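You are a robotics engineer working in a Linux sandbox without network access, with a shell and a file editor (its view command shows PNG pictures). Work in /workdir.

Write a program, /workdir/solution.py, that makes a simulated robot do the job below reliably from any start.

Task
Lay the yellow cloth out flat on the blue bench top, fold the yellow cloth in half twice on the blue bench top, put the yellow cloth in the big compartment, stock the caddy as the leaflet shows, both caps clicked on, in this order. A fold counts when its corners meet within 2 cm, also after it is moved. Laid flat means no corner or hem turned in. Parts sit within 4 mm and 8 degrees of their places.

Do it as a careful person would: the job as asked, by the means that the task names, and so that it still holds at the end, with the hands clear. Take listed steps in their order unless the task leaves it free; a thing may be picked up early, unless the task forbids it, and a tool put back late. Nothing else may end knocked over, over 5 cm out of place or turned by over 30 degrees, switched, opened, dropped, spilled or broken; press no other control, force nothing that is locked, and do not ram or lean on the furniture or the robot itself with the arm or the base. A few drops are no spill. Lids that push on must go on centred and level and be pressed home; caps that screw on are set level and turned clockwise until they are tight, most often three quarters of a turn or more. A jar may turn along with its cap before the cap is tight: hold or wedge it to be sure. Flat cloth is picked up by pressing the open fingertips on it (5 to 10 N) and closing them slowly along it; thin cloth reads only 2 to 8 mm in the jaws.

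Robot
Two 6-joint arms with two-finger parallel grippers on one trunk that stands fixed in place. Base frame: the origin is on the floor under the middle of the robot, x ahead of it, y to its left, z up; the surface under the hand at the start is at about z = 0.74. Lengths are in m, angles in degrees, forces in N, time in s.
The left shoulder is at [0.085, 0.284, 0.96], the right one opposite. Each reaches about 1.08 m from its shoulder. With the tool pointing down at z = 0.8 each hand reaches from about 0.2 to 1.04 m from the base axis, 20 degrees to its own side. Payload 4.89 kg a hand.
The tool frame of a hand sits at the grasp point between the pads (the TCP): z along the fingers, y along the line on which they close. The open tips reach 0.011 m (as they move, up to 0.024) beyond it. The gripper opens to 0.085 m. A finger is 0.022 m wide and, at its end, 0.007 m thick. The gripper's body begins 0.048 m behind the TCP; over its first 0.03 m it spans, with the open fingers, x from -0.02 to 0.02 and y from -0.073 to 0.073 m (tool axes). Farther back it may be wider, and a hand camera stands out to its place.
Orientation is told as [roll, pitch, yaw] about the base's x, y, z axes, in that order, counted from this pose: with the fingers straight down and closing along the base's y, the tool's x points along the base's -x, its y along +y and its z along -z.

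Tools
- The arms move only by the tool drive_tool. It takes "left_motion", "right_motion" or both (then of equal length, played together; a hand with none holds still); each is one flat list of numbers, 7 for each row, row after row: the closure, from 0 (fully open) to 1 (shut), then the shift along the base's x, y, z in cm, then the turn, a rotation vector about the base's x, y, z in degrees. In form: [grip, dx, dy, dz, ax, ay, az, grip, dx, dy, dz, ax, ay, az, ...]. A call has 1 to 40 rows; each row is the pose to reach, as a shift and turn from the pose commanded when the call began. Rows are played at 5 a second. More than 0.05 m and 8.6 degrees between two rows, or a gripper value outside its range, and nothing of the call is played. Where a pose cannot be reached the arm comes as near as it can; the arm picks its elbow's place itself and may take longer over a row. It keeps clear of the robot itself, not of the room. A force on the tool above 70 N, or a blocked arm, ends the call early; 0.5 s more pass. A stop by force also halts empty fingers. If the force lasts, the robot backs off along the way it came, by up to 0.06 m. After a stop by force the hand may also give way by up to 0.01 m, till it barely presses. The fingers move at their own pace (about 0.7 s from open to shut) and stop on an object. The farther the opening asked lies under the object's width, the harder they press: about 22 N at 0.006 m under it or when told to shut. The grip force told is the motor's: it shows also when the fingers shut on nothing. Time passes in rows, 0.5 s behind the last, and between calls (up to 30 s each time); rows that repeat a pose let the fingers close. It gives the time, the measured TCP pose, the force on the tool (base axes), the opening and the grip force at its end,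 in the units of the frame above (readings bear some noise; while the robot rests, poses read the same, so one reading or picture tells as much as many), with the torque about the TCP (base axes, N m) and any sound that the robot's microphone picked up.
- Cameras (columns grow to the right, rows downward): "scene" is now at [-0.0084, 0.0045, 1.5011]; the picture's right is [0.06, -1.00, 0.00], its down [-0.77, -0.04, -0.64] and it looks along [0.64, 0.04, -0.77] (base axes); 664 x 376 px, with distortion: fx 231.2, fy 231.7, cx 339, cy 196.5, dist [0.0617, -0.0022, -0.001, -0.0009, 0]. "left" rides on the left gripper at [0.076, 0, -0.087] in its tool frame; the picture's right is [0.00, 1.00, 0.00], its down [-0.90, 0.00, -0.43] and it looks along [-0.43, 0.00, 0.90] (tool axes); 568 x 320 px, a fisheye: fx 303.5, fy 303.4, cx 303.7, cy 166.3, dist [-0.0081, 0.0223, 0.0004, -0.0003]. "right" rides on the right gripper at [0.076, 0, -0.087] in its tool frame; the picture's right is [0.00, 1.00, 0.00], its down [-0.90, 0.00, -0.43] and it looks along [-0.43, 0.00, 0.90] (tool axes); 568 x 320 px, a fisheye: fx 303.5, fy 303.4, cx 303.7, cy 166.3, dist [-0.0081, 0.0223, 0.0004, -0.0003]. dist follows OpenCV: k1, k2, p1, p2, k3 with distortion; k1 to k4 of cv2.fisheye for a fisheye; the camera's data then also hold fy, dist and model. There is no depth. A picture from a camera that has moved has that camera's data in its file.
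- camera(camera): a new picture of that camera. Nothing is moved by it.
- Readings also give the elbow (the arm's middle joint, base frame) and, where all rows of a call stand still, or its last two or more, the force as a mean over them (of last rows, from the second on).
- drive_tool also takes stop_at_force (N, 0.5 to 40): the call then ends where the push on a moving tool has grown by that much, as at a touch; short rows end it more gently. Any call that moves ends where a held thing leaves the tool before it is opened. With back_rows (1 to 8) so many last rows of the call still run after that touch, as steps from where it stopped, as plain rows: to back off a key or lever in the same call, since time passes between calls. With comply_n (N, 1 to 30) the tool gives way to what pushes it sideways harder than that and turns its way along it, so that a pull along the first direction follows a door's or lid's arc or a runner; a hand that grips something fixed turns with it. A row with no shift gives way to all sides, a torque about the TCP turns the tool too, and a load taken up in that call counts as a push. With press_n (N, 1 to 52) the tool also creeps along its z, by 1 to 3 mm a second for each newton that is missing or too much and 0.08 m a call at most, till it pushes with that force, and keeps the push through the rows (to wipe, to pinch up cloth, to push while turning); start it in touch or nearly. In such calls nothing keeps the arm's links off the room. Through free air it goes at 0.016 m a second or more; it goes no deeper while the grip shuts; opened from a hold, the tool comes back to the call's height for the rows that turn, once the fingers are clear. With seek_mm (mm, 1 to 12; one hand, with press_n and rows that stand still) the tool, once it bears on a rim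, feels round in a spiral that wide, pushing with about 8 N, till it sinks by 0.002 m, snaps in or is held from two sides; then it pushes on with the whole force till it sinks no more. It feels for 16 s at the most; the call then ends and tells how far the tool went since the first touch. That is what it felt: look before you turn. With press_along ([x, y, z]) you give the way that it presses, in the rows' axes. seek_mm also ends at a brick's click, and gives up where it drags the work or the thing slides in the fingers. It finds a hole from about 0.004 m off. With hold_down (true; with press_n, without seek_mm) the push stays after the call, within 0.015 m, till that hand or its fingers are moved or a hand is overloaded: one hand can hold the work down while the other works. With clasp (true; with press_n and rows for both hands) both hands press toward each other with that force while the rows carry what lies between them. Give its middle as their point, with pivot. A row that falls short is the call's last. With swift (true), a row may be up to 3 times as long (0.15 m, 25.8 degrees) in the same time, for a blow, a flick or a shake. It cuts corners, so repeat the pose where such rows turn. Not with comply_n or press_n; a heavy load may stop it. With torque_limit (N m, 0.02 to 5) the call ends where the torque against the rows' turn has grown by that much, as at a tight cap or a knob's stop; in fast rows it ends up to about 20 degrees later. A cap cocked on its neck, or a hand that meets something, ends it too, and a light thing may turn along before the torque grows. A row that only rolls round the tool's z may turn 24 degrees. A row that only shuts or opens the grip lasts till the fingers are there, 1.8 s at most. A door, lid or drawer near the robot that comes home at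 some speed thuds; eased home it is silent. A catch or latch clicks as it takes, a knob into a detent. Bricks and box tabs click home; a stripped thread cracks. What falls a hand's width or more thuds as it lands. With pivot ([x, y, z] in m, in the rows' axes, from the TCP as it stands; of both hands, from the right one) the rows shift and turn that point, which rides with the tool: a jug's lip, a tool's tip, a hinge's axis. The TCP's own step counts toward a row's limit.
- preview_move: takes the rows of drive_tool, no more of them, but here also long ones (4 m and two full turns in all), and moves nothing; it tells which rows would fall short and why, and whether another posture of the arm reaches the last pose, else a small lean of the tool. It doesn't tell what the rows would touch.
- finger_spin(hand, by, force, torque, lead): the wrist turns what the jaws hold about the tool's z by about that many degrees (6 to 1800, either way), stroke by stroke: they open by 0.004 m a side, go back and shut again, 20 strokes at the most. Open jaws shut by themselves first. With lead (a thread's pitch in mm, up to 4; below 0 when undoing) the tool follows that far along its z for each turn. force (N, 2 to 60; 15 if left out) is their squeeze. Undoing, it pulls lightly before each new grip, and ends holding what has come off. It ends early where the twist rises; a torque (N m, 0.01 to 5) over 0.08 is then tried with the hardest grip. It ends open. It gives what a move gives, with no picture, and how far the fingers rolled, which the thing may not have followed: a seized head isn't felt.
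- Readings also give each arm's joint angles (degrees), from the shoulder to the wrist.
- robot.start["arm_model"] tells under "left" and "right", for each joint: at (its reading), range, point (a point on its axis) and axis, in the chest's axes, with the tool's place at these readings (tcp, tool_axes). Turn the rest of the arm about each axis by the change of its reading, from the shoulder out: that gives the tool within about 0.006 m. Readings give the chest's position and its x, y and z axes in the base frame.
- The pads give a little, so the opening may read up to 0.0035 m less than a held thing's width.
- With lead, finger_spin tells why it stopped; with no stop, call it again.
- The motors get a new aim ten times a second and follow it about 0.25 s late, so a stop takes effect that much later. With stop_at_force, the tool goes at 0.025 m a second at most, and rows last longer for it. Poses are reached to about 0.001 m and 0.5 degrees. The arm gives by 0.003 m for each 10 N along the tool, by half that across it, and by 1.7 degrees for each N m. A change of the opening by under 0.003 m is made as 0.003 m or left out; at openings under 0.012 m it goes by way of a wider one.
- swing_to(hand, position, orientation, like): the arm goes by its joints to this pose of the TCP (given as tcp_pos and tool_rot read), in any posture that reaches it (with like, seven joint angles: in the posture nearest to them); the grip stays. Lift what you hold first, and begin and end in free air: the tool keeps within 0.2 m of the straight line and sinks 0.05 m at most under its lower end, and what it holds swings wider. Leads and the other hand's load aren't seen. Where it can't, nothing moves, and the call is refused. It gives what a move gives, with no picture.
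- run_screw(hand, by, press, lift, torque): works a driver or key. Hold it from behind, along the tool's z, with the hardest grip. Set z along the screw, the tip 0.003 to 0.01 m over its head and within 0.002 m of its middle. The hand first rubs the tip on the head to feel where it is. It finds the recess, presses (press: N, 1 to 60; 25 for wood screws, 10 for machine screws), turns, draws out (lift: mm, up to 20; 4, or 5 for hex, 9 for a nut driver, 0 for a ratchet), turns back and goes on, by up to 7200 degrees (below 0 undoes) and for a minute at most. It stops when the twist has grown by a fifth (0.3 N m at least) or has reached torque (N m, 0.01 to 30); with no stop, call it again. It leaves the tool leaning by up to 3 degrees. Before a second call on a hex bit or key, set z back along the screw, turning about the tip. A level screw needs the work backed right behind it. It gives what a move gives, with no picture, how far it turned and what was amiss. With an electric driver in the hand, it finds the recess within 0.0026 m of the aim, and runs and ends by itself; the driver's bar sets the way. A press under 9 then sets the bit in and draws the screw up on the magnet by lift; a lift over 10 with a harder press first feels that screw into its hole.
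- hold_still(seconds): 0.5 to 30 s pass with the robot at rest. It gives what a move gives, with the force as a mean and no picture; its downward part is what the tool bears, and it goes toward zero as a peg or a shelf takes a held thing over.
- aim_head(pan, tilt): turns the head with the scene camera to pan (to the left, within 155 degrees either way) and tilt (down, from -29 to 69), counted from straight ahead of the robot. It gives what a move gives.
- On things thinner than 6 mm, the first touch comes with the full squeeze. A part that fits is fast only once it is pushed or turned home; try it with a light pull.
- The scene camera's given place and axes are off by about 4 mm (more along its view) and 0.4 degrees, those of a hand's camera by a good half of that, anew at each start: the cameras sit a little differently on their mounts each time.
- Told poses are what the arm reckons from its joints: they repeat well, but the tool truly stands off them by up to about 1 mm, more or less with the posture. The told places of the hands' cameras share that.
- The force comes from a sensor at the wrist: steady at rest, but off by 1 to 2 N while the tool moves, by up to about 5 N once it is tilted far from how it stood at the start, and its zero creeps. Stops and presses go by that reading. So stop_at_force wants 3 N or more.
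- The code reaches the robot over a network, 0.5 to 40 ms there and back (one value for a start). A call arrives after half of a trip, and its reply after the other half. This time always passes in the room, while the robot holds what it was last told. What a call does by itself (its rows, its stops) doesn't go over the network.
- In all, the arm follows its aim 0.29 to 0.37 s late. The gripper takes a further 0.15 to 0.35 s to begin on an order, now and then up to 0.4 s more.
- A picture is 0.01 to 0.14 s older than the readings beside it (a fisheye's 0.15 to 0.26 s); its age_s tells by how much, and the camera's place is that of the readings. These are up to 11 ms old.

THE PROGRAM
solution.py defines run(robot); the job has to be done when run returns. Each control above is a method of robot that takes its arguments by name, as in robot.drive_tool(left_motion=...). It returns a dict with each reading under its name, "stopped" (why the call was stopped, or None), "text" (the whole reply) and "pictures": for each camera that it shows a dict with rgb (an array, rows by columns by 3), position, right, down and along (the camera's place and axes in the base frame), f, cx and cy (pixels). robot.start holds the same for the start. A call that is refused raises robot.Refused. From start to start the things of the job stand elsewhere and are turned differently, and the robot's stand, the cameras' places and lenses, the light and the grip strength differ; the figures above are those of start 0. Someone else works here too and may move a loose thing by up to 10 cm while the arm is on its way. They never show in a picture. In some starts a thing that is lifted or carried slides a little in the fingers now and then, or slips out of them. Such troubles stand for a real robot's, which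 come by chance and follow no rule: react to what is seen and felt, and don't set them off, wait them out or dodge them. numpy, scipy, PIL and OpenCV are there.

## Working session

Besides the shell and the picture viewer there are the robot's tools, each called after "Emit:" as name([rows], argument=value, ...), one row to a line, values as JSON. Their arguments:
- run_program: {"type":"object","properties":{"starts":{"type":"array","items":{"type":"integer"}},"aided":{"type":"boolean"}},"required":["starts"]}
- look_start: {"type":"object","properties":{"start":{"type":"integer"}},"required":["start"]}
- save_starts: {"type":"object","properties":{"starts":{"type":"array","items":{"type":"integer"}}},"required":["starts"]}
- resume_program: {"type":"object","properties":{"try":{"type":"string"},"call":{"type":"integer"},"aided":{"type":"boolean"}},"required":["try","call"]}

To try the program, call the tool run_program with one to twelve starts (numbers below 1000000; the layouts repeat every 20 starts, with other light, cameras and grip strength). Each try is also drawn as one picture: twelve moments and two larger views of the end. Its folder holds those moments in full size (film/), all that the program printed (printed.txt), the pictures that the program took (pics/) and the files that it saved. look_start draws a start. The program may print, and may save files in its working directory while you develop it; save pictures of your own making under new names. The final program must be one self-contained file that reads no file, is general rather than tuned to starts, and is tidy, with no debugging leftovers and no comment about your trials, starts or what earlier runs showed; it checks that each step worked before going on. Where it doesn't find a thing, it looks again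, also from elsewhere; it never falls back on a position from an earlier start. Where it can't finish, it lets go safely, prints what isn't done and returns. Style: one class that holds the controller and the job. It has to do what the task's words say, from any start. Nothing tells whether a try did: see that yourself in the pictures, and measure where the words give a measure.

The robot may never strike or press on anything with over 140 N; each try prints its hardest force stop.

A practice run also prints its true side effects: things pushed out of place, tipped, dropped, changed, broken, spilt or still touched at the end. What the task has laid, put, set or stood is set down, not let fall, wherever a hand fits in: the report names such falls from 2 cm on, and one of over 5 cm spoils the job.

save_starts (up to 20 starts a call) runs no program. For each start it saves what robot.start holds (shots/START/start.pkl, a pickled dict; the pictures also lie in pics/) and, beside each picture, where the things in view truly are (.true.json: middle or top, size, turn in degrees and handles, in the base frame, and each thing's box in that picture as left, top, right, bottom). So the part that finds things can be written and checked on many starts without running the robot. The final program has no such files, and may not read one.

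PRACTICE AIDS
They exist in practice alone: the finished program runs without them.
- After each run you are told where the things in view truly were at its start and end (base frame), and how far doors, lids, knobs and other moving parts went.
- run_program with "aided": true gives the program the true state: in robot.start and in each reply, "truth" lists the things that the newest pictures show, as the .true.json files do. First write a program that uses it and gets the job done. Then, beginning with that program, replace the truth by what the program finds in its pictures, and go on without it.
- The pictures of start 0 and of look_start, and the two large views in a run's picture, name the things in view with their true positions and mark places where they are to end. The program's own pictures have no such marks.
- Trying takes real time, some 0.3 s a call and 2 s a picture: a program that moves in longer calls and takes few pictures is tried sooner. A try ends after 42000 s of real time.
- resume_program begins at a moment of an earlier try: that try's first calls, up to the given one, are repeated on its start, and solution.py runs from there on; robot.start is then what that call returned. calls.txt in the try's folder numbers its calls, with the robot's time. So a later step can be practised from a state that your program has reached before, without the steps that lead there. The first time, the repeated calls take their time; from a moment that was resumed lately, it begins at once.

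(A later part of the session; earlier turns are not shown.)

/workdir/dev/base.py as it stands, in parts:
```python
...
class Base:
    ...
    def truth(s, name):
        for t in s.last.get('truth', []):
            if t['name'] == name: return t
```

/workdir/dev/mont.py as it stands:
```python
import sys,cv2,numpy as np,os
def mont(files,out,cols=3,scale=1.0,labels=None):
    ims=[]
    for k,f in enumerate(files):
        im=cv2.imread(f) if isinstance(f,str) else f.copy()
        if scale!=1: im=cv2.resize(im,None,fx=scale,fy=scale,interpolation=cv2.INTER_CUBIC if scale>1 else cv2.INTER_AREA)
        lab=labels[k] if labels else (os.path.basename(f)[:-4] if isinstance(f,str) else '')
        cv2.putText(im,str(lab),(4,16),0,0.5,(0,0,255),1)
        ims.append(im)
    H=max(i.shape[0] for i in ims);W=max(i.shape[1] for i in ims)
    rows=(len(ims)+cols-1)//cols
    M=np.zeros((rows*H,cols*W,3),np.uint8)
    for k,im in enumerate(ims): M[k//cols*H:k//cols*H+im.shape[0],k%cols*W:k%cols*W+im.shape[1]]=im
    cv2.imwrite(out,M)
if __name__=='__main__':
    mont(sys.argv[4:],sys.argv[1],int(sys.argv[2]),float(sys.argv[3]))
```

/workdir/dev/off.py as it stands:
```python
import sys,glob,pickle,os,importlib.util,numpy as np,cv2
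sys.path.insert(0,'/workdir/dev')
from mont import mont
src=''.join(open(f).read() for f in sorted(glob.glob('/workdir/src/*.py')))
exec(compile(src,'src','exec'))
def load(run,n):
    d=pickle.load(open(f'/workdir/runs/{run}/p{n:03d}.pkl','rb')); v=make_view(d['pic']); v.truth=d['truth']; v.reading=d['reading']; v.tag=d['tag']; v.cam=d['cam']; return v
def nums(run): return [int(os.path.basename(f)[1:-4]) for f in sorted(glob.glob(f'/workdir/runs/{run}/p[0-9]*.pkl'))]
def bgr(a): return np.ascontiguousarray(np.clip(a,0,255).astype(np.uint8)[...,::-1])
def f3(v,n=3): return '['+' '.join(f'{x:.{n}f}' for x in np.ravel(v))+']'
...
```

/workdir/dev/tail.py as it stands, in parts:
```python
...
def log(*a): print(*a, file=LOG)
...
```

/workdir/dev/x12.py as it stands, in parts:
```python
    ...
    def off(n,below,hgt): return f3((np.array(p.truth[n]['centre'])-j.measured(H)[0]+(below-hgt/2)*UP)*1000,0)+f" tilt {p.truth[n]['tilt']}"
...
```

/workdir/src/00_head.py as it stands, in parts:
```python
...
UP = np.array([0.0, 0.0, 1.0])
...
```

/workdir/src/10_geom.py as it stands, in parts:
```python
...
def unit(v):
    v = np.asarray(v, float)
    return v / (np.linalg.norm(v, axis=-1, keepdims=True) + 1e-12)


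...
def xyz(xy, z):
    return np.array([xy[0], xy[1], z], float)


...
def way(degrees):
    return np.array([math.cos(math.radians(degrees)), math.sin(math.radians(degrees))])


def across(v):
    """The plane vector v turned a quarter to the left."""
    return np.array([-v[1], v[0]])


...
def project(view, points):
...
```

Emit:
run_program(starts=[21,22,23,24,26,27,28,30,31,32,34,37], aided=true)

```text
start 21: the program ran to its end; ended at 179 s after 127 calls; force stops 0; side effects: none; picture: runs/018_start21/film.png
truly, at the start (base frame, m): yellow cloth middle [0.573, -0.243, 0.757], its own corners [[0.462, -0.228, 0.746], [0.578, -0.243, 0.741], [0.663, -0.16, 0.741], [0.511, -0.279, 0.757]], 21% lying open; blue bench top top [0.68, 0.17, 0.74], turned -90.0 degrees; big compartment top [0.558, 0.165, 0.748], turned -93.0 degrees; cleaning caddy middle [0.555, 0.106, 0.756], turned -93.0 degrees; spray bottle middle [0.383, 0.207, 0.794], turned -90.0 degrees; dust puffer middle [0.383, 0.146, 0.8], turned -90.0 degrees; gel pot middle [0.384, -0.042, 0.766], turned -90.0 degrees; key brush middle [0.397, 0.297, 0.781], turned -106.0 degrees; swab tube middle [0.31, 0.146, 0.779], turned -87.0 degrees; spray cap middle [0.31, 0.221, 0.752], turned -40.0 degrees; swab tube cap middle [0.396, 0.033, 0.752], turned 115.0 degrees; caddy leaflet middle [0.837, 0.198, 0.873], turned -73.0 degrees; stock tray middle [0.384, 0.103, 0.746], turned -90.0 degrees
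truly, at the end (base frame, m): yellow cloth middle [0.573, -0.243, 0.757], its own corners [[0.462, -0.228, 0.746], [0.578, -0.243, 0.741], [0.663, -0.16, 0.741], [0.511, -0.279, 0.757]], 21% lying open; blue bench top top [0.68, 0.17, 0.74], turned -90.0 degrees; big compartment top [0.559, 0.165, 0.748], turned -93.0 degrees; cleaning caddy middle [0.555, 0.106, 0.756], turned -93.0 degrees; spray bottle middle [0.612, 0.031, 0.798], turned -30.0 degrees; dust puffer middle [0.609, -0.026, 0.804], turned -140.0 degrees; gel pot middle [0.488, 0.009, 0.77], turned -90.0 degrees; key brush middle [0.552, 0.034, 0.789], turned -66.0 degrees; swab tube middle [0.549, -0.022, 0.787], turned -86.0 degrees; spray cap middle [0.612, 0.031, 0.84], turned -70.0 degrees; swab tube cap middle [0.549, -0.022, 0.826], turned 125.0 degrees; stock tray middle [0.383, 0.104, 0.746], turned -90.0 degrees; caddy leaflet middle [0.837, 0.198, 0.873], turned -73.0 degrees

start 22: the program ran to its end; ended at 156 s after 112 calls; force stops 0; side effects: none; picture: runs/018_start22/film.png
truly, at the start (base frame, m): yellow cloth middle [0.731, -0.175, 0.762], its own corners [[0.637, -0.234, 0.741], [0.739, -0.191, 0.741], [0.779, -0.057, 0.742], [0.727, -0.229, 0.741]], 20% lying open; blue bench top top [0.83, 0.27, 0.74], turned -90.0 degrees; big compartment top [0.703, 0.259, 0.748], turned -90.0 degrees; cleaning caddy middle [0.703, 0.2, 0.756], turned -90.0 degrees; spray bottle middle [0.518, 0.303, 0.794], turned -90.0 degrees; dust puffer middle [0.518, 0.242, 0.8], turned -90.0 degrees; gel pot middle [0.518, 0.054, 0.766], turned -90.0 degrees; key brush middle [0.569, 0.424, 0.752], turned 151.0 degrees; swab tube middle [0.459, 0.2, 0.779],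 turned -178.0 degrees; spray cap middle [0.494, 0.394, 0.752], turned -82.0 degrees; swab tube cap middle [0.496, 0.16, 0.752], turned -179.0 degrees; stock tray middle [0.518, 0.2, 0.746], turned -90.0 degrees; caddy leaflet middle [0.926, 0.273, 0.873], turned -90.0 degrees
truly, at the end (base frame, m): yellow cloth middle [0.731, -0.175, 0.762], its own corners [[0.637, -0.234, 0.741], [0.739, -0.191, 0.741], [0.779, -0.057, 0.742], [0.727, -0.229, 0.741]], 20% lying open; blue bench top top [0.83, 0.27, 0.74], turned -90.0 degrees; big compartment top [0.703, 0.259, 0.748], turned -90.0 degrees; cleaning caddy middle [0.703, 0.2, 0.756], turned -90.0 degrees; spray bottle middle [0.764, 0.127, 0.798], turned -19.0 degrees; dust puffer middle [0.764, 0.071, 0.804], turned -150.0 degrees; gel pot middle [0.641, 0.1, 0.77], turned -102.0 degrees; key brush middle [0.568, 0.425, 0.752], turned 151.0 degrees; swab tube middle [0.704, 0.071, 0.787], turned -173.0 degrees; spray cap middle [0.764, 0.127, 0.84], turned -81.0 degrees; swab tube cap middle [0.704, 0.071, 0.826], turned -179.0 degrees; caddy leaflet middle [0.926, 0.273, 0.873], turned -90.0 degrees; stock tray middle [0.518, 0.203, 0.746], turned -90.0 degrees

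start 23: the program ran to its end; ended at 176 s after 125 calls; force stops 0; side effects: none; picture: runs/018_start23/film.png
truly, at the start (base frame, m): yellow cloth middle [0.514, -0.145, 0.759], its own corners [[0.399, -0.161, 0.741], [0.497, -0.142, 0.741], [0.591, -0.063, 0.741], [0.504, -0.207, 0.764]], 20% lying open; blue bench top top [0.68, 0.27, 0.74], turned -90.0 degrees; big compartment top [0.546, 0.278, 0.748], turned -92.0 degrees; cleaning caddy middle [0.544, 0.219, 0.756], turned -92.0 degrees; spray bottle middle [0.341, 0.397, 0.79], turned -166.0 degrees; dust puffer middle [0.35, 0.241, 0.8], turned -92.0 degrees; gel pot middle [0.344, 0.053, 0.766], turned -92.0 degrees; key brush middle [0.348, 0.189, 0.785], turned -92.0 degrees; swab tube middle [0.347, 0.147, 0.783], turned -92.0 degrees; spray cap middle [0.354, 0.349, 0.756], turned -92.0 degrees; swab tube cap middle [0.346, 0.106, 0.752], turned -92.0 degrees; caddy leaflet middle [0.777, 0.234, 0.873], turned -86.0 degrees; stock tray middle [0.349, 0.199, 0.746], turned -92.0 degrees
truly, at the end (base frame, m): yellow cloth middle [0.514, -0.145, 0.759], its own corners [[0.399, -0.161, 0.741], [0.497, -0.142, 0.741], [0.591, -0.063, 0.741], [0.504, -0.207, 0.764]], 20% lying open; blue bench top top [0.68, 0.27, 0.74], turned -90.0 degrees; big compartment top [0.546, 0.278, 0.748], turned -92.0 degrees; cleaning caddy middle [0.544, 0.219, 0.756], turned -92.0 degrees; spray bottle middle [0.603, 0.145, 0.798], turned -106.0 degrees; dust puffer middle [0.6, 0.088, 0.804], turned -162.0 degrees; gel pot middle [0.478, 0.121, 0.77], turned -92.0 degrees; key brush middle [0.542, 0.146, 0.789], turned -52.0 degrees; swab tube middle [0.54, 0.09, 0.787], turned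 178.0 degrees; spray cap middle [0.603, 0.145, 0.84], turned 176.0 degrees; swab tube cap middle [0.54, 0.09, 0.826], turned 129.0 degrees; caddy leaflet middle [0.777, 0.234, 0.873], turned -86.0 degrees; stock tray middle [0.349, 0.199, 0.746], turned -92.0 degrees

start 24: the program ran to its end; ended at 197 s after 143 calls; force stops 0; side effects: none; picture: runs/018_start24/film.png
truly, at the start (base frame, m): yellow cloth middle [0.591, -0.251, 0.76], its own corners [[0.5, -0.308, 0.741], [0.6, -0.264, 0.741], [0.653, -0.13, 0.743], [0.588, -0.314, 0.741]], 21% lying open; blue bench top top [0.73, 0.17, 0.74], turned -90.0 degrees; big compartment top [0.615, 0.149, 0.748], turned -95.0 degrees; cleaning caddy middle [0.609, 0.09, 0.756], turned -95.0 degrees; spray bottle middle [0.406, 0.206, 0.794], turned 85.0 degrees; dust puffer middle [0.418, 0.142, 0.8], turned -90.0 degrees; gel pot middle [0.418, -0.046, 0.766], turned -90.0 degrees; key brush middle [0.361, 0.064, 0.781], turned -87.0 degrees; swab tube middle [0.434, 0.082, 0.783], turned -13.0 degrees; spray cap middle [0.361, 0.135, 0.752], turned -90.0 degrees; swab tube cap middle [0.418, 0.007, 0.752], turned -90.0 degrees; caddy leaflet middle [0.869, 0.153, 0.873], turned -88.0 degrees; stock tray middle [0.418, 0.1, 0.746], turned -90.0 degrees
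truly, at the end (base frame, m): yellow cloth middle [0.591, -0.251, 0.76], its own corners [[0.5, -0.308, 0.741], [0.6, -0.264, 0.741], [0.653, -0.13, 0.743], [0.588, -0.314, 0.741]], 21% lying open; blue bench top top [0.73, 0.17, 0.74], turned -90.0 degrees; big compartment top [0.615, 0.149, 0.748], turned -95.0 degrees; cleaning caddy middle [0.609, 0.09, 0.756], turned -95.0 degrees; spray bottle middle [0.663, 0.012, 0.798], turned 145.0 degrees; dust puffer middle [0.656, -0.043, 0.804], turned -47.0 degrees; gel pot middle [0.538, -0.004, 0.77], turned -90.0 degrees; key brush middle [0.603, 0.018, 0.789], turned -137.0 degrees; swab tube middle [0.598, -0.038, 0.787], turned -15.0 degrees; spray cap middle [0.663, 0.012, 0.84], turned -91.0 degrees; swab tube cap middle [0.598, -0.038, 0.826], turned -140.0 degrees; stock tray middle [0.418, 0.1, 0.746], turned -90.0 degrees; caddy leaflet middle [0.869, 0.153, 0.873], turned -88.0 degrees

start 26: the program ran to its end; ended at 202 s after 142 calls; force stops 0; side effects: none; picture: runs/018_start26/film.png
truly, at the start (base frame, m): yellow cloth middle [0.535, -0.118, 0.761], its own corners [[0.434, -0.134, 0.741], [0.541, -0.131, 0.741], [0.609, -0.034, 0.765], [0.488, -0.17, 0.741]], 21% lying open; blue bench top top [0.73, 0.27, 0.74], turned -90.0 degrees; big compartment top [0.622, 0.241, 0.748], turned -99.0 degrees; cleaning caddy middle [0.613, 0.183, 0.756], turned -99.0 degrees; spray bottle middle [0.439, 0.3, 0.794], turned -107.0 degrees; dust puffer middle [0.418, 0.242, 0.8], turned -90.0 degrees; gel pot middle [0.418, 0.054, 0.766], turned -90.0 degrees; key brush middle [0.36, 0.118, 0.781], turned 38.0 degrees; swab tube middle [0.418, 0.148, 0.783], turned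 -90.0 degrees; spray cap middle [0.418, 0.35, 0.756], turned -90.0 degrees; swab tube cap middle [0.418, 0.107, 0.752], turned -90.0 degrees; stock tray middle [0.418, 0.2, 0.746], turned -90.0 degrees; caddy leaflet middle [0.886, 0.183, 0.873], turned -82.0 degrees
truly, at the end (base frame, m): yellow cloth middle [0.535, -0.118, 0.761], its own corners [[0.434, -0.134, 0.741], [0.541, -0.131, 0.741], [0.609, -0.034, 0.765], [0.488, -0.17, 0.741]], 21% lying open; blue bench top top [0.73, 0.27, 0.74], turned -90.0 degrees; big compartment top [0.622, 0.241, 0.748], turned -99.0 degrees; cleaning caddy middle [0.613, 0.183, 0.756], turned -99.0 degrees; spray bottle middle [0.662, 0.103, 0.798], turned -46.0 degrees; dust puffer middle [0.653, 0.047, 0.804], turned -150.0 degrees; gel pot middle [0.536, 0.093, 0.77], turned -100.0 degrees; key brush middle [0.602, 0.112, 0.789], turned -12.0 degrees; swab tube middle [0.594, 0.056, 0.787], turned -90.0 degrees; spray cap middle [0.662, 0.103, 0.84], turned -180.0 degrees; swab tube cap middle [0.594, 0.056, 0.826], turned -129.0 degrees; stock tray middle [0.419, 0.2, 0.746], turned -90.0 degrees; caddy leaflet middle [0.886, 0.183, 0.873], turned -82.0 degrees

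start 27: the program ran to its end; ended at 252 s after 167 calls; force stops 0; side effects: none; picture: runs/018_start27/film.png
truly, at the start (base frame, m): yellow cloth middle [0.619, -0.31, 0.76], its own corners [[0.517, -0.328, 0.741], [0.61, -0.303, 0.741], [0.72, -0.212, 0.741], [0.568, -0.352, 0.767]], 19% lying open; blue bench top top [0.78, 0.17, 0.74], turned -90.0 degrees; big compartment top [0.639, 0.164, 0.748], turned -86.0 degrees; cleaning caddy middle [0.644, 0.105, 0.756], turned -86.0 degrees; spray bottle middle [0.404, 0.121, 0.79], turned -128.0 degrees; dust puffer middle [0.468, 0.142, 0.8], turned -90.0 degrees; gel pot middle [0.468, -0.046, 0.766], turned -90.0 degrees; key brush middle [0.474, 0.072, 0.785], turned 29.0 degrees; swab tube middle [0.455, 0.195, 0.783], turned -55.0 degrees; spray cap middle [0.425, 0.293, 0.752], turned 72.0 degrees; swab tube cap middle [0.468, 0.007, 0.752], turned -90.0 degrees; caddy leaflet middle [0.906, 0.078, 0.873], turned -85.0 degrees; stock tray middle [0.468, 0.1, 0.746], turned -90.0 degrees
truly, at the end (base frame, m): yellow cloth middle [0.619, -0.31, 0.76], its own corners [[0.517, -0.328, 0.741], [0.61, -0.303, 0.741], [0.72, -0.212, 0.741], [0.568, -0.352, 0.767]], 19% lying open; blue bench top top [0.78, 0.17, 0.74], turned -90.0 degrees; big compartment top [0.639, 0.164, 0.748], turned -86.0 degrees; cleaning caddy middle [0.643, 0.105, 0.756], turned -86.0 degrees; spray bottle middle [0.709, 0.037, 0.798], turned 171.0 degrees; dust puffer middle [0.714, -0.019, 0.804], turned -155.0 degrees; gel pot middle [0.589, 0.0, 0.77], turned -90.0 degrees; key brush middle [0.648, 0.034, 0.789], turned -11.0 degrees; swab tube middle [0.653, -0.023, 0.787], turned -54.0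 degrees; spray cap middle [0.709, 0.037, 0.84], turned 163.0 degrees; swab tube cap middle [0.686, 0.018, 0.782], turned -96.0 degrees; stock tray middle [0.469, 0.1, 0.746], turned -90.0 degrees; caddy leaflet middle [0.906, 0.078, 0.873], turned -85.0 degrees

start 28: the program ran to its end; ended at 179 s after 125 calls; force stops 0; side effects: none; picture: runs/018_start28/film.png
truly, at the start (base frame, m): yellow cloth middle [0.631, -0.196, 0.758], its own corners [[0.513, -0.215, 0.741], [0.633, -0.214, 0.741], [0.679, -0.105, 0.747], [0.627, -0.276, 0.741]], 25% lying open; blue bench top top [0.78, 0.17, 0.74], turned -90.0 degrees; big compartment top [0.658, 0.175, 0.748], turned -92.0 degrees; cleaning caddy middle [0.656, 0.116, 0.756], turned -92.0 degrees; spray bottle middle [0.406, 0.23, 0.79], turned -16.0 degrees; dust puffer middle [0.468, 0.142, 0.8], turned -90.0 degrees; gel pot middle [0.468, -0.046, 0.766], turned -90.0 degrees; key brush middle [0.468, 0.09, 0.785], turned -90.0 degrees; swab tube middle [0.457, 0.038, 0.783], turned 77.0 degrees; spray cap middle [0.474, 0.292, 0.752], turned 72.0 degrees; swab tube cap middle [0.41, 0.026, 0.748], turned -4.0 degrees; stock tray middle [0.468, 0.1, 0.746], turned -90.0 degrees; caddy leaflet middle [0.943, 0.142, 0.873], turned -94.0 degrees
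truly, at the end (base frame, m): yellow cloth middle [0.631, -0.196, 0.758], its own corners [[0.513, -0.215, 0.741], [0.633, -0.214, 0.741], [0.679, -0.105, 0.747], [0.627, -0.276, 0.741]], 25% lying open; blue bench top top [0.78, 0.17, 0.74], turned -90.0 degrees; big compartment top [0.658, 0.175, 0.748], turned -92.0 degrees; cleaning caddy middle [0.657, 0.116, 0.756], turned -92.0 degrees; spray bottle middle [0.715, 0.041, 0.798], turned 44.0 degrees; dust puffer middle [0.712, -0.015, 0.804], turned -160.0 degrees; gel pot middle [0.592, 0.017, 0.77], turned -90.0 degrees; key brush middle [0.655, 0.043, 0.789], turned -140.0 degrees; swab tube middle [0.654, -0.013, 0.787], turned 17.0 degrees; spray cap middle [0.715, 0.041, 0.84], turned 74.0 degrees; swab tube cap middle [0.654, -0.013, 0.826], turned -54.0 degrees; stock tray middle [0.468, 0.1, 0.746], turned -90.0 degrees; caddy leaflet middle [0.943, 0.142, 0.873], turned -94.0 degrees

start 30: the program ran to its end; ended at 182 s after 126 calls; force stops 0; side effects: none; picture: runs/018_start30/film.png
truly, at the start (base frame, m): yellow cloth middle [0.558, -0.147, 0.759], its own corners [[0.452, -0.205, 0.741], [0.56, -0.164, 0.741], [0.634, -0.028, 0.741], [0.569, -0.214, 0.741]], 26% lying open; blue bench top top [0.68, 0.27, 0.74], turned -90.0 degrees; big compartment top [0.545, 0.257, 0.748], turned -85.0 degrees; cleaning caddy middle [0.55, 0.198, 0.756], turned -85.0 degrees; spray bottle middle [0.368, 0.303, 0.794], turned -90.0 degrees; dust puffer middle [0.368, 0.242, 0.8], turned -90.0 degrees; gel pot middle [0.368, 0.054, 0.766], turned -90.0 degrees; key brush middle [0.368, 0.19, 0.785], turned -90.0 degrees; swab tube middle [0.368, 0.148, 0.783], turned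 -90.0 degrees; spray cap middle [0.412, 0.392, 0.752], turned 89.0 degrees; swab tube cap middle [0.301, 0.124, 0.748], turned -27.0 degrees; caddy leaflet middle [0.807, 0.306, 0.873], turned -97.0 degrees; stock tray middle [0.368, 0.2, 0.746], turned -90.0 degrees
truly, at the end (base frame, m): yellow cloth middle [0.558, -0.147, 0.759], its own corners [[0.452, -0.205, 0.741], [0.56, -0.164, 0.741], [0.634, -0.028, 0.741], [0.569, -0.214, 0.741]], 26% lying open; blue bench top top [0.68, 0.27, 0.74], turned -90.0 degrees; big compartment top [0.545, 0.257, 0.748], turned -85.0 degrees; cleaning caddy middle [0.55, 0.198, 0.756], turned -85.0 degrees; spray bottle middle [0.617, 0.131, 0.798], turned -151.0 degrees; dust puffer middle [0.622, 0.074, 0.804], turned -160.0 degrees; gel pot middle [0.497, 0.092, 0.77], turned -90.0 degrees; key brush middle [0.556, 0.125, 0.789], turned -130.0 degrees; swab tube middle [0.562, 0.069, 0.787], turned 179.0 degrees; spray cap middle [0.617, 0.131, 0.84], turned 101.0 degrees; swab tube cap middle [0.562, 0.069, 0.826], turned -66.0 degrees; stock tray middle [0.369, 0.201, 0.746], turned -90.0 degrees; caddy leaflet middle [0.807, 0.306, 0.873], turned -97.0 degrees

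start 31: the program ran to its end; ended at 174 s after 125 calls; force stops 0; side effects: none; picture: runs/018_start31/film.png
truly, at the start (base frame, m): yellow cloth middle [0.639, -0.174, 0.759], its own corners [[0.544, -0.226, 0.741], [0.643, -0.189, 0.741], [0.718, -0.05, 0.741], [0.657, -0.254, 0.741]], 28% lying open; blue bench top top [0.73, 0.22, 0.74], turned -90.0 degrees; big compartment top [0.604, 0.211, 0.748], turned -94.0 degrees; cleaning caddy middle [0.599, 0.152, 0.756], turned -94.0 degrees; spray bottle middle [0.395, 0.265, 0.794], turned -80.0 degrees; dust puffer middle [0.418, 0.192, 0.8], turned -90.0 degrees; gel pot middle [0.419, 0.017, 0.766], turned -169.0 degrees; key brush middle [0.413, 0.13, 0.785], turned -49.0 degrees; swab tube middle [0.361, 0.049, 0.779], turned -46.0 degrees; spray cap middle [0.361, 0.199, 0.752], turned 162.0 degrees; swab tube cap middle [0.361, -0.003, 0.748], turned -14.0 degrees; stock tray middle [0.418, 0.15, 0.746], turned -90.0 degrees; caddy leaflet middle [0.85, 0.16, 0.873], turned -84.0 degrees
truly, at the end (base frame, m): yellow cloth middle [0.639, -0.174, 0.759], its own corners [[0.544, -0.226, 0.741], [0.643, -0.189, 0.741], [0.718, -0.05, 0.741], [0.657, -0.254, 0.741]], 28% lying open; blue bench top top [0.73, 0.22, 0.74], turned -90.0 degrees; big compartment top [0.604, 0.211, 0.748], turned -94.0 degrees; cleaning caddy middle [0.6, 0.152, 0.756], turned -94.0 degrees; spray bottle middle [0.655, 0.075, 0.798], turned -10.0 degrees; dust puffer middle [0.65, 0.021, 0.804], turned -150.0 degrees; gel pot middle [0.531, 0.055, 0.77], turned -169.0 degrees; key brush middle [0.595, 0.079, 0.789], turned -99.0 degrees; swab tube middle [0.591, 0.023, 0.787], turned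 -46.0 degrees; spray cap middle [0.655, 0.075, 0.84], turned 162.0 degrees; swab tube cap middle [0.591, 0.023, 0.826], turned 25.0 degrees; stock tray middle [0.418, 0.15, 0.746], turned -90.0 degrees; caddy leaflet middle [0.85, 0.16, 0.873], turned -84.0 degrees

start 32: the program ran to its end; ended at 173 s after 125 calls; force stops 0; side effects: none; picture: runs/018_start32/film.png
truly, at the start (base frame, m): yellow cloth middle [0.554, -0.278, 0.761], its own corners [[0.446, -0.313, 0.741], [0.558, -0.297, 0.741], [0.596, -0.197, 0.749], [0.537, -0.342, 0.741]], 23% lying open; blue bench top top [0.73, 0.17, 0.74], turned -90.0 degrees; big compartment top [0.585, 0.171, 0.748], turned -90.0 degrees; cleaning caddy middle [0.585, 0.112, 0.756], turned -90.0 degrees; spray bottle middle [0.411, 0.208, 0.794], turned -94.0 degrees; dust puffer middle [0.407, 0.147, 0.8], turned -94.0 degrees; gel pot middle [0.386, -0.011, 0.766], turned 150.0 degrees; key brush middle [0.404, 0.095, 0.785], turned -94.0 degrees; swab tube middle [0.401, 0.053, 0.783], turned -94.0 degrees; spray cap middle [0.385, 0.252, 0.756], turned -105.0 degrees; swab tube cap middle [0.476, -0.094, 0.748], turned 76.0 degrees; stock tray middle [0.404, 0.105, 0.746], turned -94.0 degrees; caddy leaflet middle [0.816, 0.087, 0.873], turned -94.0 degrees
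truly, at the end (base frame, m): yellow cloth middle [0.554, -0.278, 0.761], its own corners [[0.446, -0.313, 0.741], [0.558, -0.297, 0.741], [0.596, -0.197, 0.749], [0.537, -0.342, 0.741]], 23% lying open; blue bench top top [0.73, 0.17, 0.74], turned -90.0 degrees; big compartment top [0.585, 0.171, 0.748], turned -90.0 degrees; cleaning caddy middle [0.585, 0.112, 0.756], turned -90.0 degrees; spray bottle middle [0.646, 0.039, 0.798], turned -24.0 degrees; dust puffer middle [0.645, -0.017, 0.804], turned -164.0 degrees; gel pot middle [0.523, 0.011, 0.77], turned 150.0 degrees; key brush middle [0.585, 0.038, 0.789], turned -134.0 degrees; swab tube middle [0.586, -0.017, 0.787], turned 177.0 degrees; spray cap middle [0.646, 0.039, 0.84], turned -105.0 degrees; swab tube cap middle [0.586, -0.017, 0.826], turned 96.0 degrees; caddy leaflet middle [0.816, 0.087, 0.873], turned -94.0 degrees; stock tray middle [0.404, 0.105, 0.746], turned -94.0 degrees

start 34: the program ran to its end; ended at 202 s after 126 calls; force stops 0; side effects: none; picture: runs/018_start34/film.png
truly, at the start (base frame, m): yellow cloth middle [0.586, -0.215, 0.761], its own corners [[0.488, -0.257, 0.741], [0.593, -0.23, 0.741], [0.632, -0.128, 0.753], [0.58, -0.267, 0.741]], 18% lying open; blue bench top top [0.78, 0.17, 0.74], turned -90.0 degrees; big compartment top [0.641, 0.144, 0.748], turned -91.0 degrees; cleaning caddy middle [0.64, 0.085, 0.756], turned -91.0 degrees; spray bottle middle [0.468, 0.203, 0.794], turned -90.0 degrees; dust puffer middle [0.478, 0.145, 0.8], turned 6.0 degrees; gel pot middle [0.468, -0.046, 0.766], turned -90.0 degrees; key brush middle [0.472, 0.26, 0.785], turned 0.0 degrees; swab tube middle [0.492, 0.048, 0.783],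 turned 176.0 degrees; spray cap middle [0.413, 0.286, 0.752], turned 180.0 degrees; swab tube cap middle [0.468, 0.007, 0.752], turned -90.0 degrees; stock tray middle [0.468, 0.1, 0.746], turned -90.0 degrees; caddy leaflet middle [0.92, 0.187, 0.873], turned -93.0 degrees
truly, at the end (base frame, m): yellow cloth middle [0.586, -0.215, 0.761], its own corners [[0.488, -0.257, 0.741], [0.593, -0.23, 0.741], [0.632, -0.128, 0.753], [0.58, -0.267, 0.741]], 18% lying open; blue bench top top [0.78, 0.17, 0.74], turned -90.0 degrees; big compartment top [0.64, 0.144, 0.748], turned -92.0 degrees; cleaning caddy middle [0.639, 0.085, 0.756], turned -92.0 degrees; spray bottle middle [0.698, 0.01, 0.798], turned -90.0 degrees; dust puffer middle [0.695, -0.045, 0.804], turned 56.0 degrees; gel pot middle [0.573, -0.014, 0.77], turned -90.0 degrees; key brush middle [0.637, 0.012, 0.789], turned -50.0 degrees; swab tube middle [0.636, -0.044, 0.787], turned 167.0 degrees; spray cap middle [0.698, 0.01, 0.84], turned -150.0 degrees; swab tube cap middle [0.636, -0.044, 0.826], turned 130.0 degrees; stock tray middle [0.468, 0.1, 0.746], turned -90.0 degrees; caddy leaflet middle [0.92, 0.187, 0.873], turned -93.0 degrees

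start 37: the program ran to its end; ended at 175 s after 125 calls; force stops 0; side effects: none; picture: runs/018_start37/film.png
truly, at the start (base frame, m): yellow cloth middle [0.445, -0.169, 0.76], its own corners [[0.341, -0.201, 0.741], [0.446, -0.187, 0.741], [0.534, -0.067, 0.741], [0.445, -0.237, 0.741]], 24% lying open; blue bench top top [0.68, 0.27, 0.74], turned -90.0 degrees; big compartment top [0.568, 0.163, 0.748], turned 88.0 degrees; cleaning caddy middle [0.57, 0.222, 0.756], turned 88.0 degrees; spray bottle middle [0.304, 0.215, 0.79], turned -81.0 degrees; dust puffer middle [0.366, 0.289, 0.8], turned -107.0 degrees; gel pot middle [0.368, 0.054, 0.766], turned -90.0 degrees; key brush middle [0.336, 0.392, 0.781], turned -57.0 degrees; swab tube middle [0.368, 0.148, 0.783], turned -90.0 degrees; spray cap middle [0.368, 0.35, 0.756], turned -90.0 degrees; swab tube cap middle [0.427, 0.15, 0.748], turned 130.0 degrees; caddy leaflet middle [0.8, 0.25, 0.873], turned -89.0 degrees
truly, at the end (base frame, m): yellow cloth middle [0.445, -0.169, 0.76], its own corners [[0.341, -0.201, 0.741], [0.446, -0.187, 0.741], [0.534, -0.067, 0.741], [0.445, -0.237, 0.741]], 24% lying open; blue bench top top [0.68, 0.27, 0.74], turned -90.0 degrees; big compartment top [0.568, 0.163, 0.748], turned 88.0 degrees; cleaning caddy middle [0.57, 0.222, 0.756], turned 88.0 degrees; spray bottle middle [0.514, 0.297, 0.798], turned -21.0 degrees; dust puffer middle [0.515, 0.353, 0.804], turned -107.0 degrees; gel pot middle [0.636, 0.32, 0.77], turned -110.0 degrees; key brush middle [0.572, 0.295, 0.789], turned -17.0 degrees; swab tube middle [0.576, 0.35, 0.787], turned -90.0 degrees; spray cap middle [0.514, 0.297, 0.84], turned -16.0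 degrees; swab tube cap middle [0.576, 0.35, 0.826], turned 86.0 degrees; caddy leaflet middle [0.8, 0.25, 0.873], turned -89.0 degrees; stock tray middle [0.368, 0.2, 0.746], turned -90.0 degrees
```

```bash
cd /workdir; for d in runs/018_*; do echo $d; grep -hE "RES|Trace|Error|STOP.*(left the|blocked|passed)" $d/log.txt | sed 's/.*STOP/STOP/' | cut -c1-150; done
```

```text
runs/018_start21
RES cap spray cap [None, None, 'snap', None] 0.8766 0.8751 [-5 4 52] [0.828, 0.852] 1
RES down high swab tube [21.0] [0.1 -0.1 -0.5] [-1 -0 -0] tilt 0
RES seek [0.0 -0.1 1.7] swab tube: [548 -20 788] z[0.748, 0.827] tilt 1 yaw -86.0 [0 -0 0] tilt 1
RES down high key brush [21.0] [0.8 0.8 0.9] [-0 -0 -1] tilt 0
RES seek [-0.4 0.3 1.4] key brush: [552 34 790] z[0.748, 0.831] tilt 0 yaw -66.0 [0 0 1] tilt 0
RES cap swab tube cap [None, None, 'snap', None] 0.8587 0.8566 [-2 2 51] [0.817, 0.834] 2
runs/018_start22
RES carried spray cap True clear 0 16 0 0.022 off [0 1 -1] tilt 1
RES cap spray cap [None, 'snap', None, None] 0.8763 0.8749 [-11 5 52] [0.828, 0.852] 0
RES skip key brush: [568 425 752] z[0.736, 0.768] tilt 88 yaw 151.0
RES cap swab tube cap [None, None, 'snap', None] 0.8584 0.8564 [-7 2 51] [0.817, 0.834] 1
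runs/018_start23
RES cap spray cap [None, 'snap', None, None] 0.8774 0.8754 [-6 0 52] [0.828, 0.852] 1
RES cap swab tube cap [None, 'snap', None, None] 0.8591 0.8573 [-6 2 54] [0.817, 0.834] 1
runs/018_start24
RES lost dust puffer: [657 -43 804] z[0.748, 0.86] tilt 0 yaw -42.0
STOP stopped in row 1 (left hand): the held thing left the tool; the commanded pose is now the  stopped in row 1 (left hand): the held thing left the 
RES carried dust puffer True clear 16 16 0 0.0409 off [-0 -0 -45] tilt 0
RES carried spray cap True clear 0 16 0 0.0223 off [-0 -0 0] tilt 0
RES cap spray cap [None, None, 'snap', None] 0.8767 0.8751 [-6 2 51] [0.828, 0.852] 1
RES cap swab tube cap [None, None, 'snap', None] 0.8585 0.8567 [-4 3 50] [0.817, 0.834] 3
runs/018_start26
STOP stopped in row 3 (left hand): the held thing left the tool; the commanded pose is now the  stopped in row 3 (left hand): the held thing left the 
RES carried dust puffer False clear 15 16 0 0.0384 off [10 8 -20] tilt 0
RES lost dust puffer: [428 249 800] z[0.744, 0.856] tilt 0 yaw -90.0
RES carried spray bottle True clear 16 15 60 0.0304 off [1 1 -3] tilt 0
RES cap spray cap [None, None, 'snap', None] 0.877 0.8751 [-6 1 51] [0.828, 0.852] 1
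RES cap swab tube cap [None, 'snap', None, None] 0.8588 0.8571 [-5 0 50] [0.817, 0.834] 3
runs/018_start27
STOP stopped in row 1 (left hand): the held thing left the tool; the commanded pose is now the  stopped in row 1 (left hand): the held thing left the 
STOP stopped in row 3 (left hand): the held thing left the tool; the commanded pose is now the  stopped in row 3 (left hand): the held thing left the 
RES carried dust puffer False clear 9 16 0 0.048 off [1 -1 -20] tilt 2
RES lost dust puffer: [472 141 800] z[0.744, 0.856] tilt 0 yaw -95.0
STOP stopped in row 1 (left hand): the held thing left the tool; the commanded pose is now the  stopped in row 1 (left hand): the held thing left the 
STOP stopped in row 3 (left hand): the held thing left the tool; the commanded pose is now the  stopped in row 3 (left hand): the held thing left the 
RES carried dust puffer False clear 9 16 0 0.0379 off [0 -1 -20] tilt 0
RES lost dust puffer: [472 140 800] z[0.744, 0.856] tilt 0 yaw -95.0
STOP stopped in row 1 (left hand): the held thing left the tool; the commanded pose is now the  stopped in row 1 (left hand): the held thing left the 
RES lost dust puffer: [714 -19 804] z[0.748, 0.86] tilt 0 yaw -155.0
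RES down high spray bottle [21.0] [-0.2 0.7 -0.1] [0 -2 -0] tilt 0
RES seek [0.1 0.7 1.4] spray bottle: [709 36 798] z[0.748, 0.848] tilt 0 yaw 172.0 [0 -1 0] tilt 0
RES carried spray cap True clear 0 16 0 0.0221 off [-1 -1 0] tilt 0
RES cap spray cap [None, 'snap', None, None] 0.8762 0.8745 [-5 3 52] [0.828, 0.852] 1
RES down high key brush [21.0] [0.7 -0.1 0.4] [0 -1 0] tilt 0
RES seek [0.3 -0.5 0.8] key brush: [647 35 790] z[0.748, 0.831] tilt 1 yaw -11.0 [0 -1 1] tilt 1
RES down high swab tube cap [8.0] [0.1 0.5 1.4] [-0 -1 1] tilt 0
RES seek [-2.2 0.0 8.9] swab tube cap: [658 -25 835] z[0.827, 0.843] tilt 0 yaw 140.0 [-0 -1 0] tilt 0
RES cap swab tube cap [None, None, None, None] 0.8501 0.8502 [-8 3 51] [0.765, 0.799] 90
RES placed swab tube cap: [686 18 782] z[0.765, 0.799] tilt 90 yaw -96.0
runs/018_start28
RES carried spray cap True clear 0 16 0 0.0216 off [0 -1 -2] tilt 1
RES cap spray cap [None, None, 'snap', None] 0.8769 0.8753 [-6 3 53] [0.828, 0.852] 1
RES carried swab tube cap True clear 2 15 -50 0.0245 off [-0 -0 -1] tilt 0
RES cap swab tube cap [None, 'snap', None, None] 0.8587 0.857 [-6 5 54] [0.817, 0.834] 1
runs/018_start30
RES carried spray cap True clear 0 16 0 0.022 off [-1 -1 -1] tilt 0
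RES cap spray cap [None, 'snap', None, None] 0.8762 0.8745 [-7 2 52] [0.828, 0.852] 1
RES down high swab tube [21.0] [-0.3 0.8 1.5] [1 -1 1] tilt 0
RES seek [-0.2 -0.7 1.9] swab tube: [561 69 788] z[0.748, 0.828] tilt 1 yaw -180.0 [1 -1 0] tilt 1
RES cap swab tube cap [None, None, 'snap', None] 0.858 0.8563 [-5 3 52] [0.817, 0.834] 0
runs/018_start31
RES carried dust puffer True clear 15 16 0 0.0406 off [0 -1 -2] tilt 4
RES carried spray cap True clear 1 16 0 0.0218 off [-0 0 0] tilt 0
RES cap spray cap [None, 'snap', None, None] 0.8769 0.8752 [-6 2 52] [0.828, 0.852] 1
RES carried swab tube cap True clear 1 15 40 0.0238 off [-0 0 0] tilt 0
RES cap swab tube cap [None, None, 'snap', None] 0.8587 0.8567 [-5 2 51] [0.817, 0.834] 3
runs/018_start32
RES cap spray cap [None, None, 'snap', None] 0.8773 0.8757 [-6 5 52] [0.828, 0.852] 1
RES cap swab tube cap [None, None, 'snap', None] 0.8592 0.8576 [-4 3 51] [0.817, 0.834] 2
runs/018_start34
RES carried spray cap True clear 0 16 0 0.0224 off [-0 -1 0] tilt 0
RES cap spray cap [None, 'snap', None, None] 0.8768 0.8753 [-11 3 50] [0.828, 0.852] 0
RES down high swab tube [20.0] [-1.0 0.1 -0.2] [1 0 0] tilt 0
RES seek [1.9 -1.5 5.7] swab tube: [636 -42 788] z[0.748, 0.828] tilt 3 yaw 169.0 [0 -0 2] tilt 3
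RES placed swab tube: [634 -43 787] z[0.748, 0.827] tilt 0 yaw 167.0
RES cap swab tube cap [None, None, 'snap', None] 0.8587 0.8567 [-4 3 53] [0.817, 0.834] 0
RES placed swab tube cap: [636 -45 826] z[0.818, 0.834] tilt 0 yaw 130.0
runs/018_start37
RES cap spray cap [None, 'snap', None, None] 0.8769 0.8751 [-5 0 51] [0.828, 0.852] 0
RES cap swab tube cap ['snap', None, None, None] 0.858 0.8575 [-8 -1 53] [0.818, 0.834] 1
```

```bash
cd /workdir
cat > src/30_parts.py <<'E'


# ---------------------------------------------------------------- seeing round parts

def surface(part, pose, heights, angles):
    """Points of a part's mantle with their outward directions. A pose is (foot, axis)."""
    foot, axis = pose
    first = unit(np.cross(axis, [0.6, 0.8, 0.0] if abs(axis[2]) > 0.7 else UP))
    out = np.cos(angles)[..., None] * first + np.sin(angles)[..., None] * np.cross(axis, first)
    return foot + heights[..., None] * axis + radius_at(part, heights)[..., None] * out, out


def radius_at(part, heights):
    return np.interp(heights, part.heights, part.radii, left=0, right=0)


def hidden(part, pose, points, eye):
    """Which points lie behind the part as seen from the eye."""
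    steps = np.arange(0.001, 0.13, 0.002)[:, None, None]
    probes = points + steps * unit(eye - points) - pose[0]
    along = probes @ pose[1]
    aside = np.sqrt(np.maximum((probes ** 2).sum(-1) - along ** 2, 0))
    return (aside < radius_at(part, along) - 0.0004).any(0)


def part_edges(part, pose, eye):
    """The lines that a part draws in a picture: points on them and their directions."""
    foot, axis = pose
    heights, angles = np.meshgrid(part.rims, np.arange(0, 2 * np.pi, 0.0025 / part.radii.max()))
    rims, out = (a.reshape(-1, 3) for a in surface(part, pose, heights, angles))
    heights = np.arange(0.001, part.height, 0.002)
    radii = radius_at(part, heights)
    slopes = (radius_at(part, heights + 0.0005) - radius_at(part, heights - 0.0005)) / 0.001
    centres = foot + heights[:, None] * axis
    above = (eye - centres) @ axis
    toward = eye - centres - above[:, None] * axis
    cosines = (radii + slopes * above) / np.linalg.norm(toward, axis=1)
    sines, grazed = np.sqrt(np.maximum(1 - cosines ** 2, 0)), np.abs(cosines) < 1
    points, directions = [rims], [np.cross(axis, out)]
    for side in (1, -1):
        out = cosines[:, None] * unit(toward) + side * sines[:, None] * np.cross(axis, unit(toward))
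        points.append((centres + radii[:, None] * out)[grazed])
        directions.append(np.cross(out - slopes[:, None] * axis, unit(eye - centres))[grazed])
    points, directions = np.vstack(points), unit(np.vstack(directions))
    seen = ~hidden(part, pose, points, eye)
    return points[seen], directions[seen]


def part_faces(part, pose, eye):
    """Points of a part that face the eye, and the names of their colours."""
    foot, axis = pose
    heights, angles = np.meshgrid(np.arange(0.002, part.height, 0.003), np.arange(0, 2 * np.pi, 0.45))
    points, out = (a.reshape(-1, 3) for a in surface(part, pose, heights, angles))
    heights = heights.ravel()
    slopes = (radius_at(part, heights + 0.0005) - radius_at(part, heights - 0.0005)) / 0.001
    facing = (unit(out - slopes[:, None] * axis) * unit(eye - points)).sum(1)
    for end, outward in ((part.height, axis), (0.0, -axis)):
        rim = surface(part, pose, np.full(9, end), np.arange(9) * 0.7)[0]
        middle = foot + end * axis
        points = np.vstack([points, middle + 0.35 * (rim - middle), middle + 0.7 * (rim - middle)])
        heights = np.r_[heights, np.full(18, end)]
        facing = np.r_[facing, np.full(18, outward @ unit(eye - middle) * min(1.0, radius_at(part, end) / 0.01))]
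    seen = (facing > 0.25) & ~hidden(part, pose, points, eye)
    bands = np.searchsorted([top for top, _ in part.bands], 1000 * heights[seen] - 0.01)
    return points[seen], np.array([colour for _, colour in part.bands])[bands], facing[seen]
E
cat >> src/00_head.py <<'E'


def round_part(profile, rims, bands, **handling):
    """A turned part: (height, radius) pairs, the heights of its sharp rims and where its colours end, in mm."""
    heights, radii = np.array(profile, float).T / 1000
    return SimpleNamespace(heights=heights, radii=radii, height=heights[-1], rims=np.array(rims) / 1000,
                           bands=bands, **handling)


PARTS = {
    "dust puffer": round_part(
        [(0, 14), (25, 14), (32, 17.7), (40, 21), (50, 22.5), (60, 21), (68, 16.7), (74, 10.5), (77, 5.5), (82, 5), (112, 2)],
        [0], [(77, "red"), (112, "black")]),
    "spray bottle": round_part(
        [(0, 16), (70, 16), (75, 14.3), (78, 11.5), (81, 11.5), (81.1, 9), (89, 9), (89.1, 6), (100, 6)],
        [0, 81, 89, 100], [(78, "sky"), (100, "white")]),
    "spray cap": round_part([(0, 11), (24, 11)], [0, 24], [(24, "blue")]),
    "swab tube": round_part([(0, 11), (70, 11), (70.1, 9.7), (79, 9.7)], [0, 70, 79], [(79, "white")]),
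    "key brush": round_part(
        [(0, 10.7), (48, 10.7), (49, 10), (60, 10), (76, 13), (81, 11.5), (83, 8)],
        [0, 48], [(48, "green"), (59, "steel"), (83, "brown")]),
    "tube cap": round_part([(0, 12), (16, 12)], [0, 16], [(16, "purple")]),
    "gel pot": round_part([(0, 24), (30, 24), (30.1, 25), (44, 25)], [0, 30.1, 44], [(30, "steel"), (44, "orange")]),
}
E
cat >> dev/off.py <<'E'
TN={'tube cap':'swab tube cap'}
def true_pose(v,name):
    t=v.truth.get(TN.get(name,name))
    if t is None or t['tilt']>5: return None
    return xyz(t['centre'],t['foot_top_z'][0]),UP
RUNS18=sorted(os.path.basename(d) for d in glob.glob('/workdir/runs/018_*'))
E
cat > tmp/t2.py <<'E'
exec(open('/workdir/dev/off.py').read())
import collections
S=collections.defaultdict(list)
for run in RUNS18:
    v=load(run,4); cad=v.truth['cleaning caddy']; u=way(cad['yaw']); c=np.array(cad['centre'][:2])
    uv=project(v,[xyz(c+u*a+across(u)*b,0.773) for a in (0.06,0.1,0.14) for b in (-0.025,0.028)]).round().astype(int)
    grey=cv2.GaussianBlur(v.rgb,(0,0),2)[uv[:,1],uv[:,0]].mean(0); print(run[-2:],f3(grey,0),end=' ')
    R=collections.defaultdict(list)
    for n in (10,12,14,16):
        v=load(run,n); im=cv2.GaussianBlur(v.rgb,(0,0),0.8)
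        def add(k,pts):
            uv=project(v,pts); ok=(uv[:,0]>2)&(uv[:,0]<565)&(uv[:,1]>2)&(uv[:,1]<205); uv=uv[ok].round().astype(int)
            R[k]+=list(im[uv[:,1],uv[:,0]]/grey*180)
        for name,part in PARTS.items():
            pose=true_pose(v,name)
            if pose is None: continue
            pts,cl,fac=part_faces(part,pose,v.origin)
            for k in set(cl): add(k+' '+name[:9],pts[(cl==k)&(fac>0.4)])
        t=np.array(v.truth['stock tray']['centre'][:2])
        add('tray',np.array([xyz(t+[a,b],.744) for a in (-.03,0,.03) for b in np.arange(-.16,.16,.02)]))
        add('bench',np.array([xyz(t+[a,b],.74) for a in (-.06,0,.06) for b in (-.26,-.23,-.2,.21,.24,.27)]))
    for k,a in R.items():
        if len(a)<3: continue
        a=np.array(a)+12; ch=np.c_[np.log(a[:,0]/a[:,1]),np.log(a[:,2]/a[:,1]),a.mean(1)-12]; S[k].append(np.r_[np.median(ch,0),np.median(np.abs(ch-np.median(ch,0)),0)*1.5])
print()
for k in sorted(S):
    a=np.array(S[k]); print(f'{k:18}','med',f3(a[:,:3].mean(0),2),'min',f3(a[:,:3].min(0),2),'max',f3(a[:,:3].max(0),2),'within',f3(a[:,3:].mean(0),2))
ims=[]
for run in RUNS18[:3]:
  for n in (10,12,14,16):
    v=load(run,n); im=cv2.resize(bgr(v.rgb),None,fx=1,fy=1); ims.append(im)
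mont(ims,'/workdir/tmp/a.png',4,0.8)
E
python3 tmp/t2.py
```

```text
21 [190 192 193] 22 [169 173 171] 23 [185 180 173] 24 [180 174 165] 26 [113 116 112] 27 [163 156 150] 28 [177 183 179] 30 [137 134 124] 31 [168 173 170] 32 [193 190 189] 34 [211 202 190] 37 [183 197 206] 
bench              med [-0.31 0.21 136.39] min [-0.35 0.16 118.23] max [-0.24 0.26 150.02] within [0.05 0.05 30.08]
black dust puff    med [-0.01 0.03 35.80] min [-0.04 0.01 28.12] max [0.02 0.04 54.45] within [0.17 0.05 11.39]
blue spray cap     med [-0.37 0.53 94.45] min [-0.50 0.47 78.96] max [-0.28 0.62 108.32] within [0.16 0.11 26.95]
brown key brush    med [0.12 -0.08 59.91] min [0.10 -0.12 50.75] max [0.15 -0.06 69.10] within [0.02 0.02 13.13]
green key brush    med [-0.28 -0.21 45.55] min [-0.47 -0.28 40.49] max [-0.13 -0.12 53.02] within [0.17 0.19 11.53]
orange gel pot     med [0.45 -0.82 143.84] min [0.22 -0.95 122.11] max [0.59 -0.48 159.41] within [0.11 0.17 19.86]
purple tube cap    med [0.40 0.66 110.36] min [0.28 0.57 88.45] max [0.45 0.72 145.26] within [0.11 0.11 21.48]
red dust puff      med [1.17 -0.03 70.53] min [0.98 -0.07 61.67] max [1.24 -0.02 78.85] within [0.27 0.03 22.08]
sky spray bot      med [-0.27 0.19 106.31] min [-0.49 0.09 82.44] max [-0.08 0.28 124.93] within [0.24 0.13 47.03]
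steel gel pot      med [0.04 -0.04 94.63] min [-0.00 -0.06 69.01] max [0.08 -0.01 122.60] within [0.03 0.02 31.29]
steel key brush    med [-0.06 -0.04 56.43] min [-0.14 -0.09 46.20] max [0.01 0.04 69.96] within [0.10 0.05 16.22]
tray               med [0.01 -0.00 102.29] min [-0.02 -0.02 83.26] max [0.02 0.02 129.21] within [0.02 0.01 27.60]
white spray bot    med [0.01 -0.02 190.95] min [-0.00 -0.03 148.89] max [0.03 -0.01 228.48] within [0.02 0.02 41.79]
white swab tube    med [0.02 -0.02 135.54] min [-0.00 -0.04 80.81] max [0.05 0.01 171.92] within [0.03 0.03 77.85]
```

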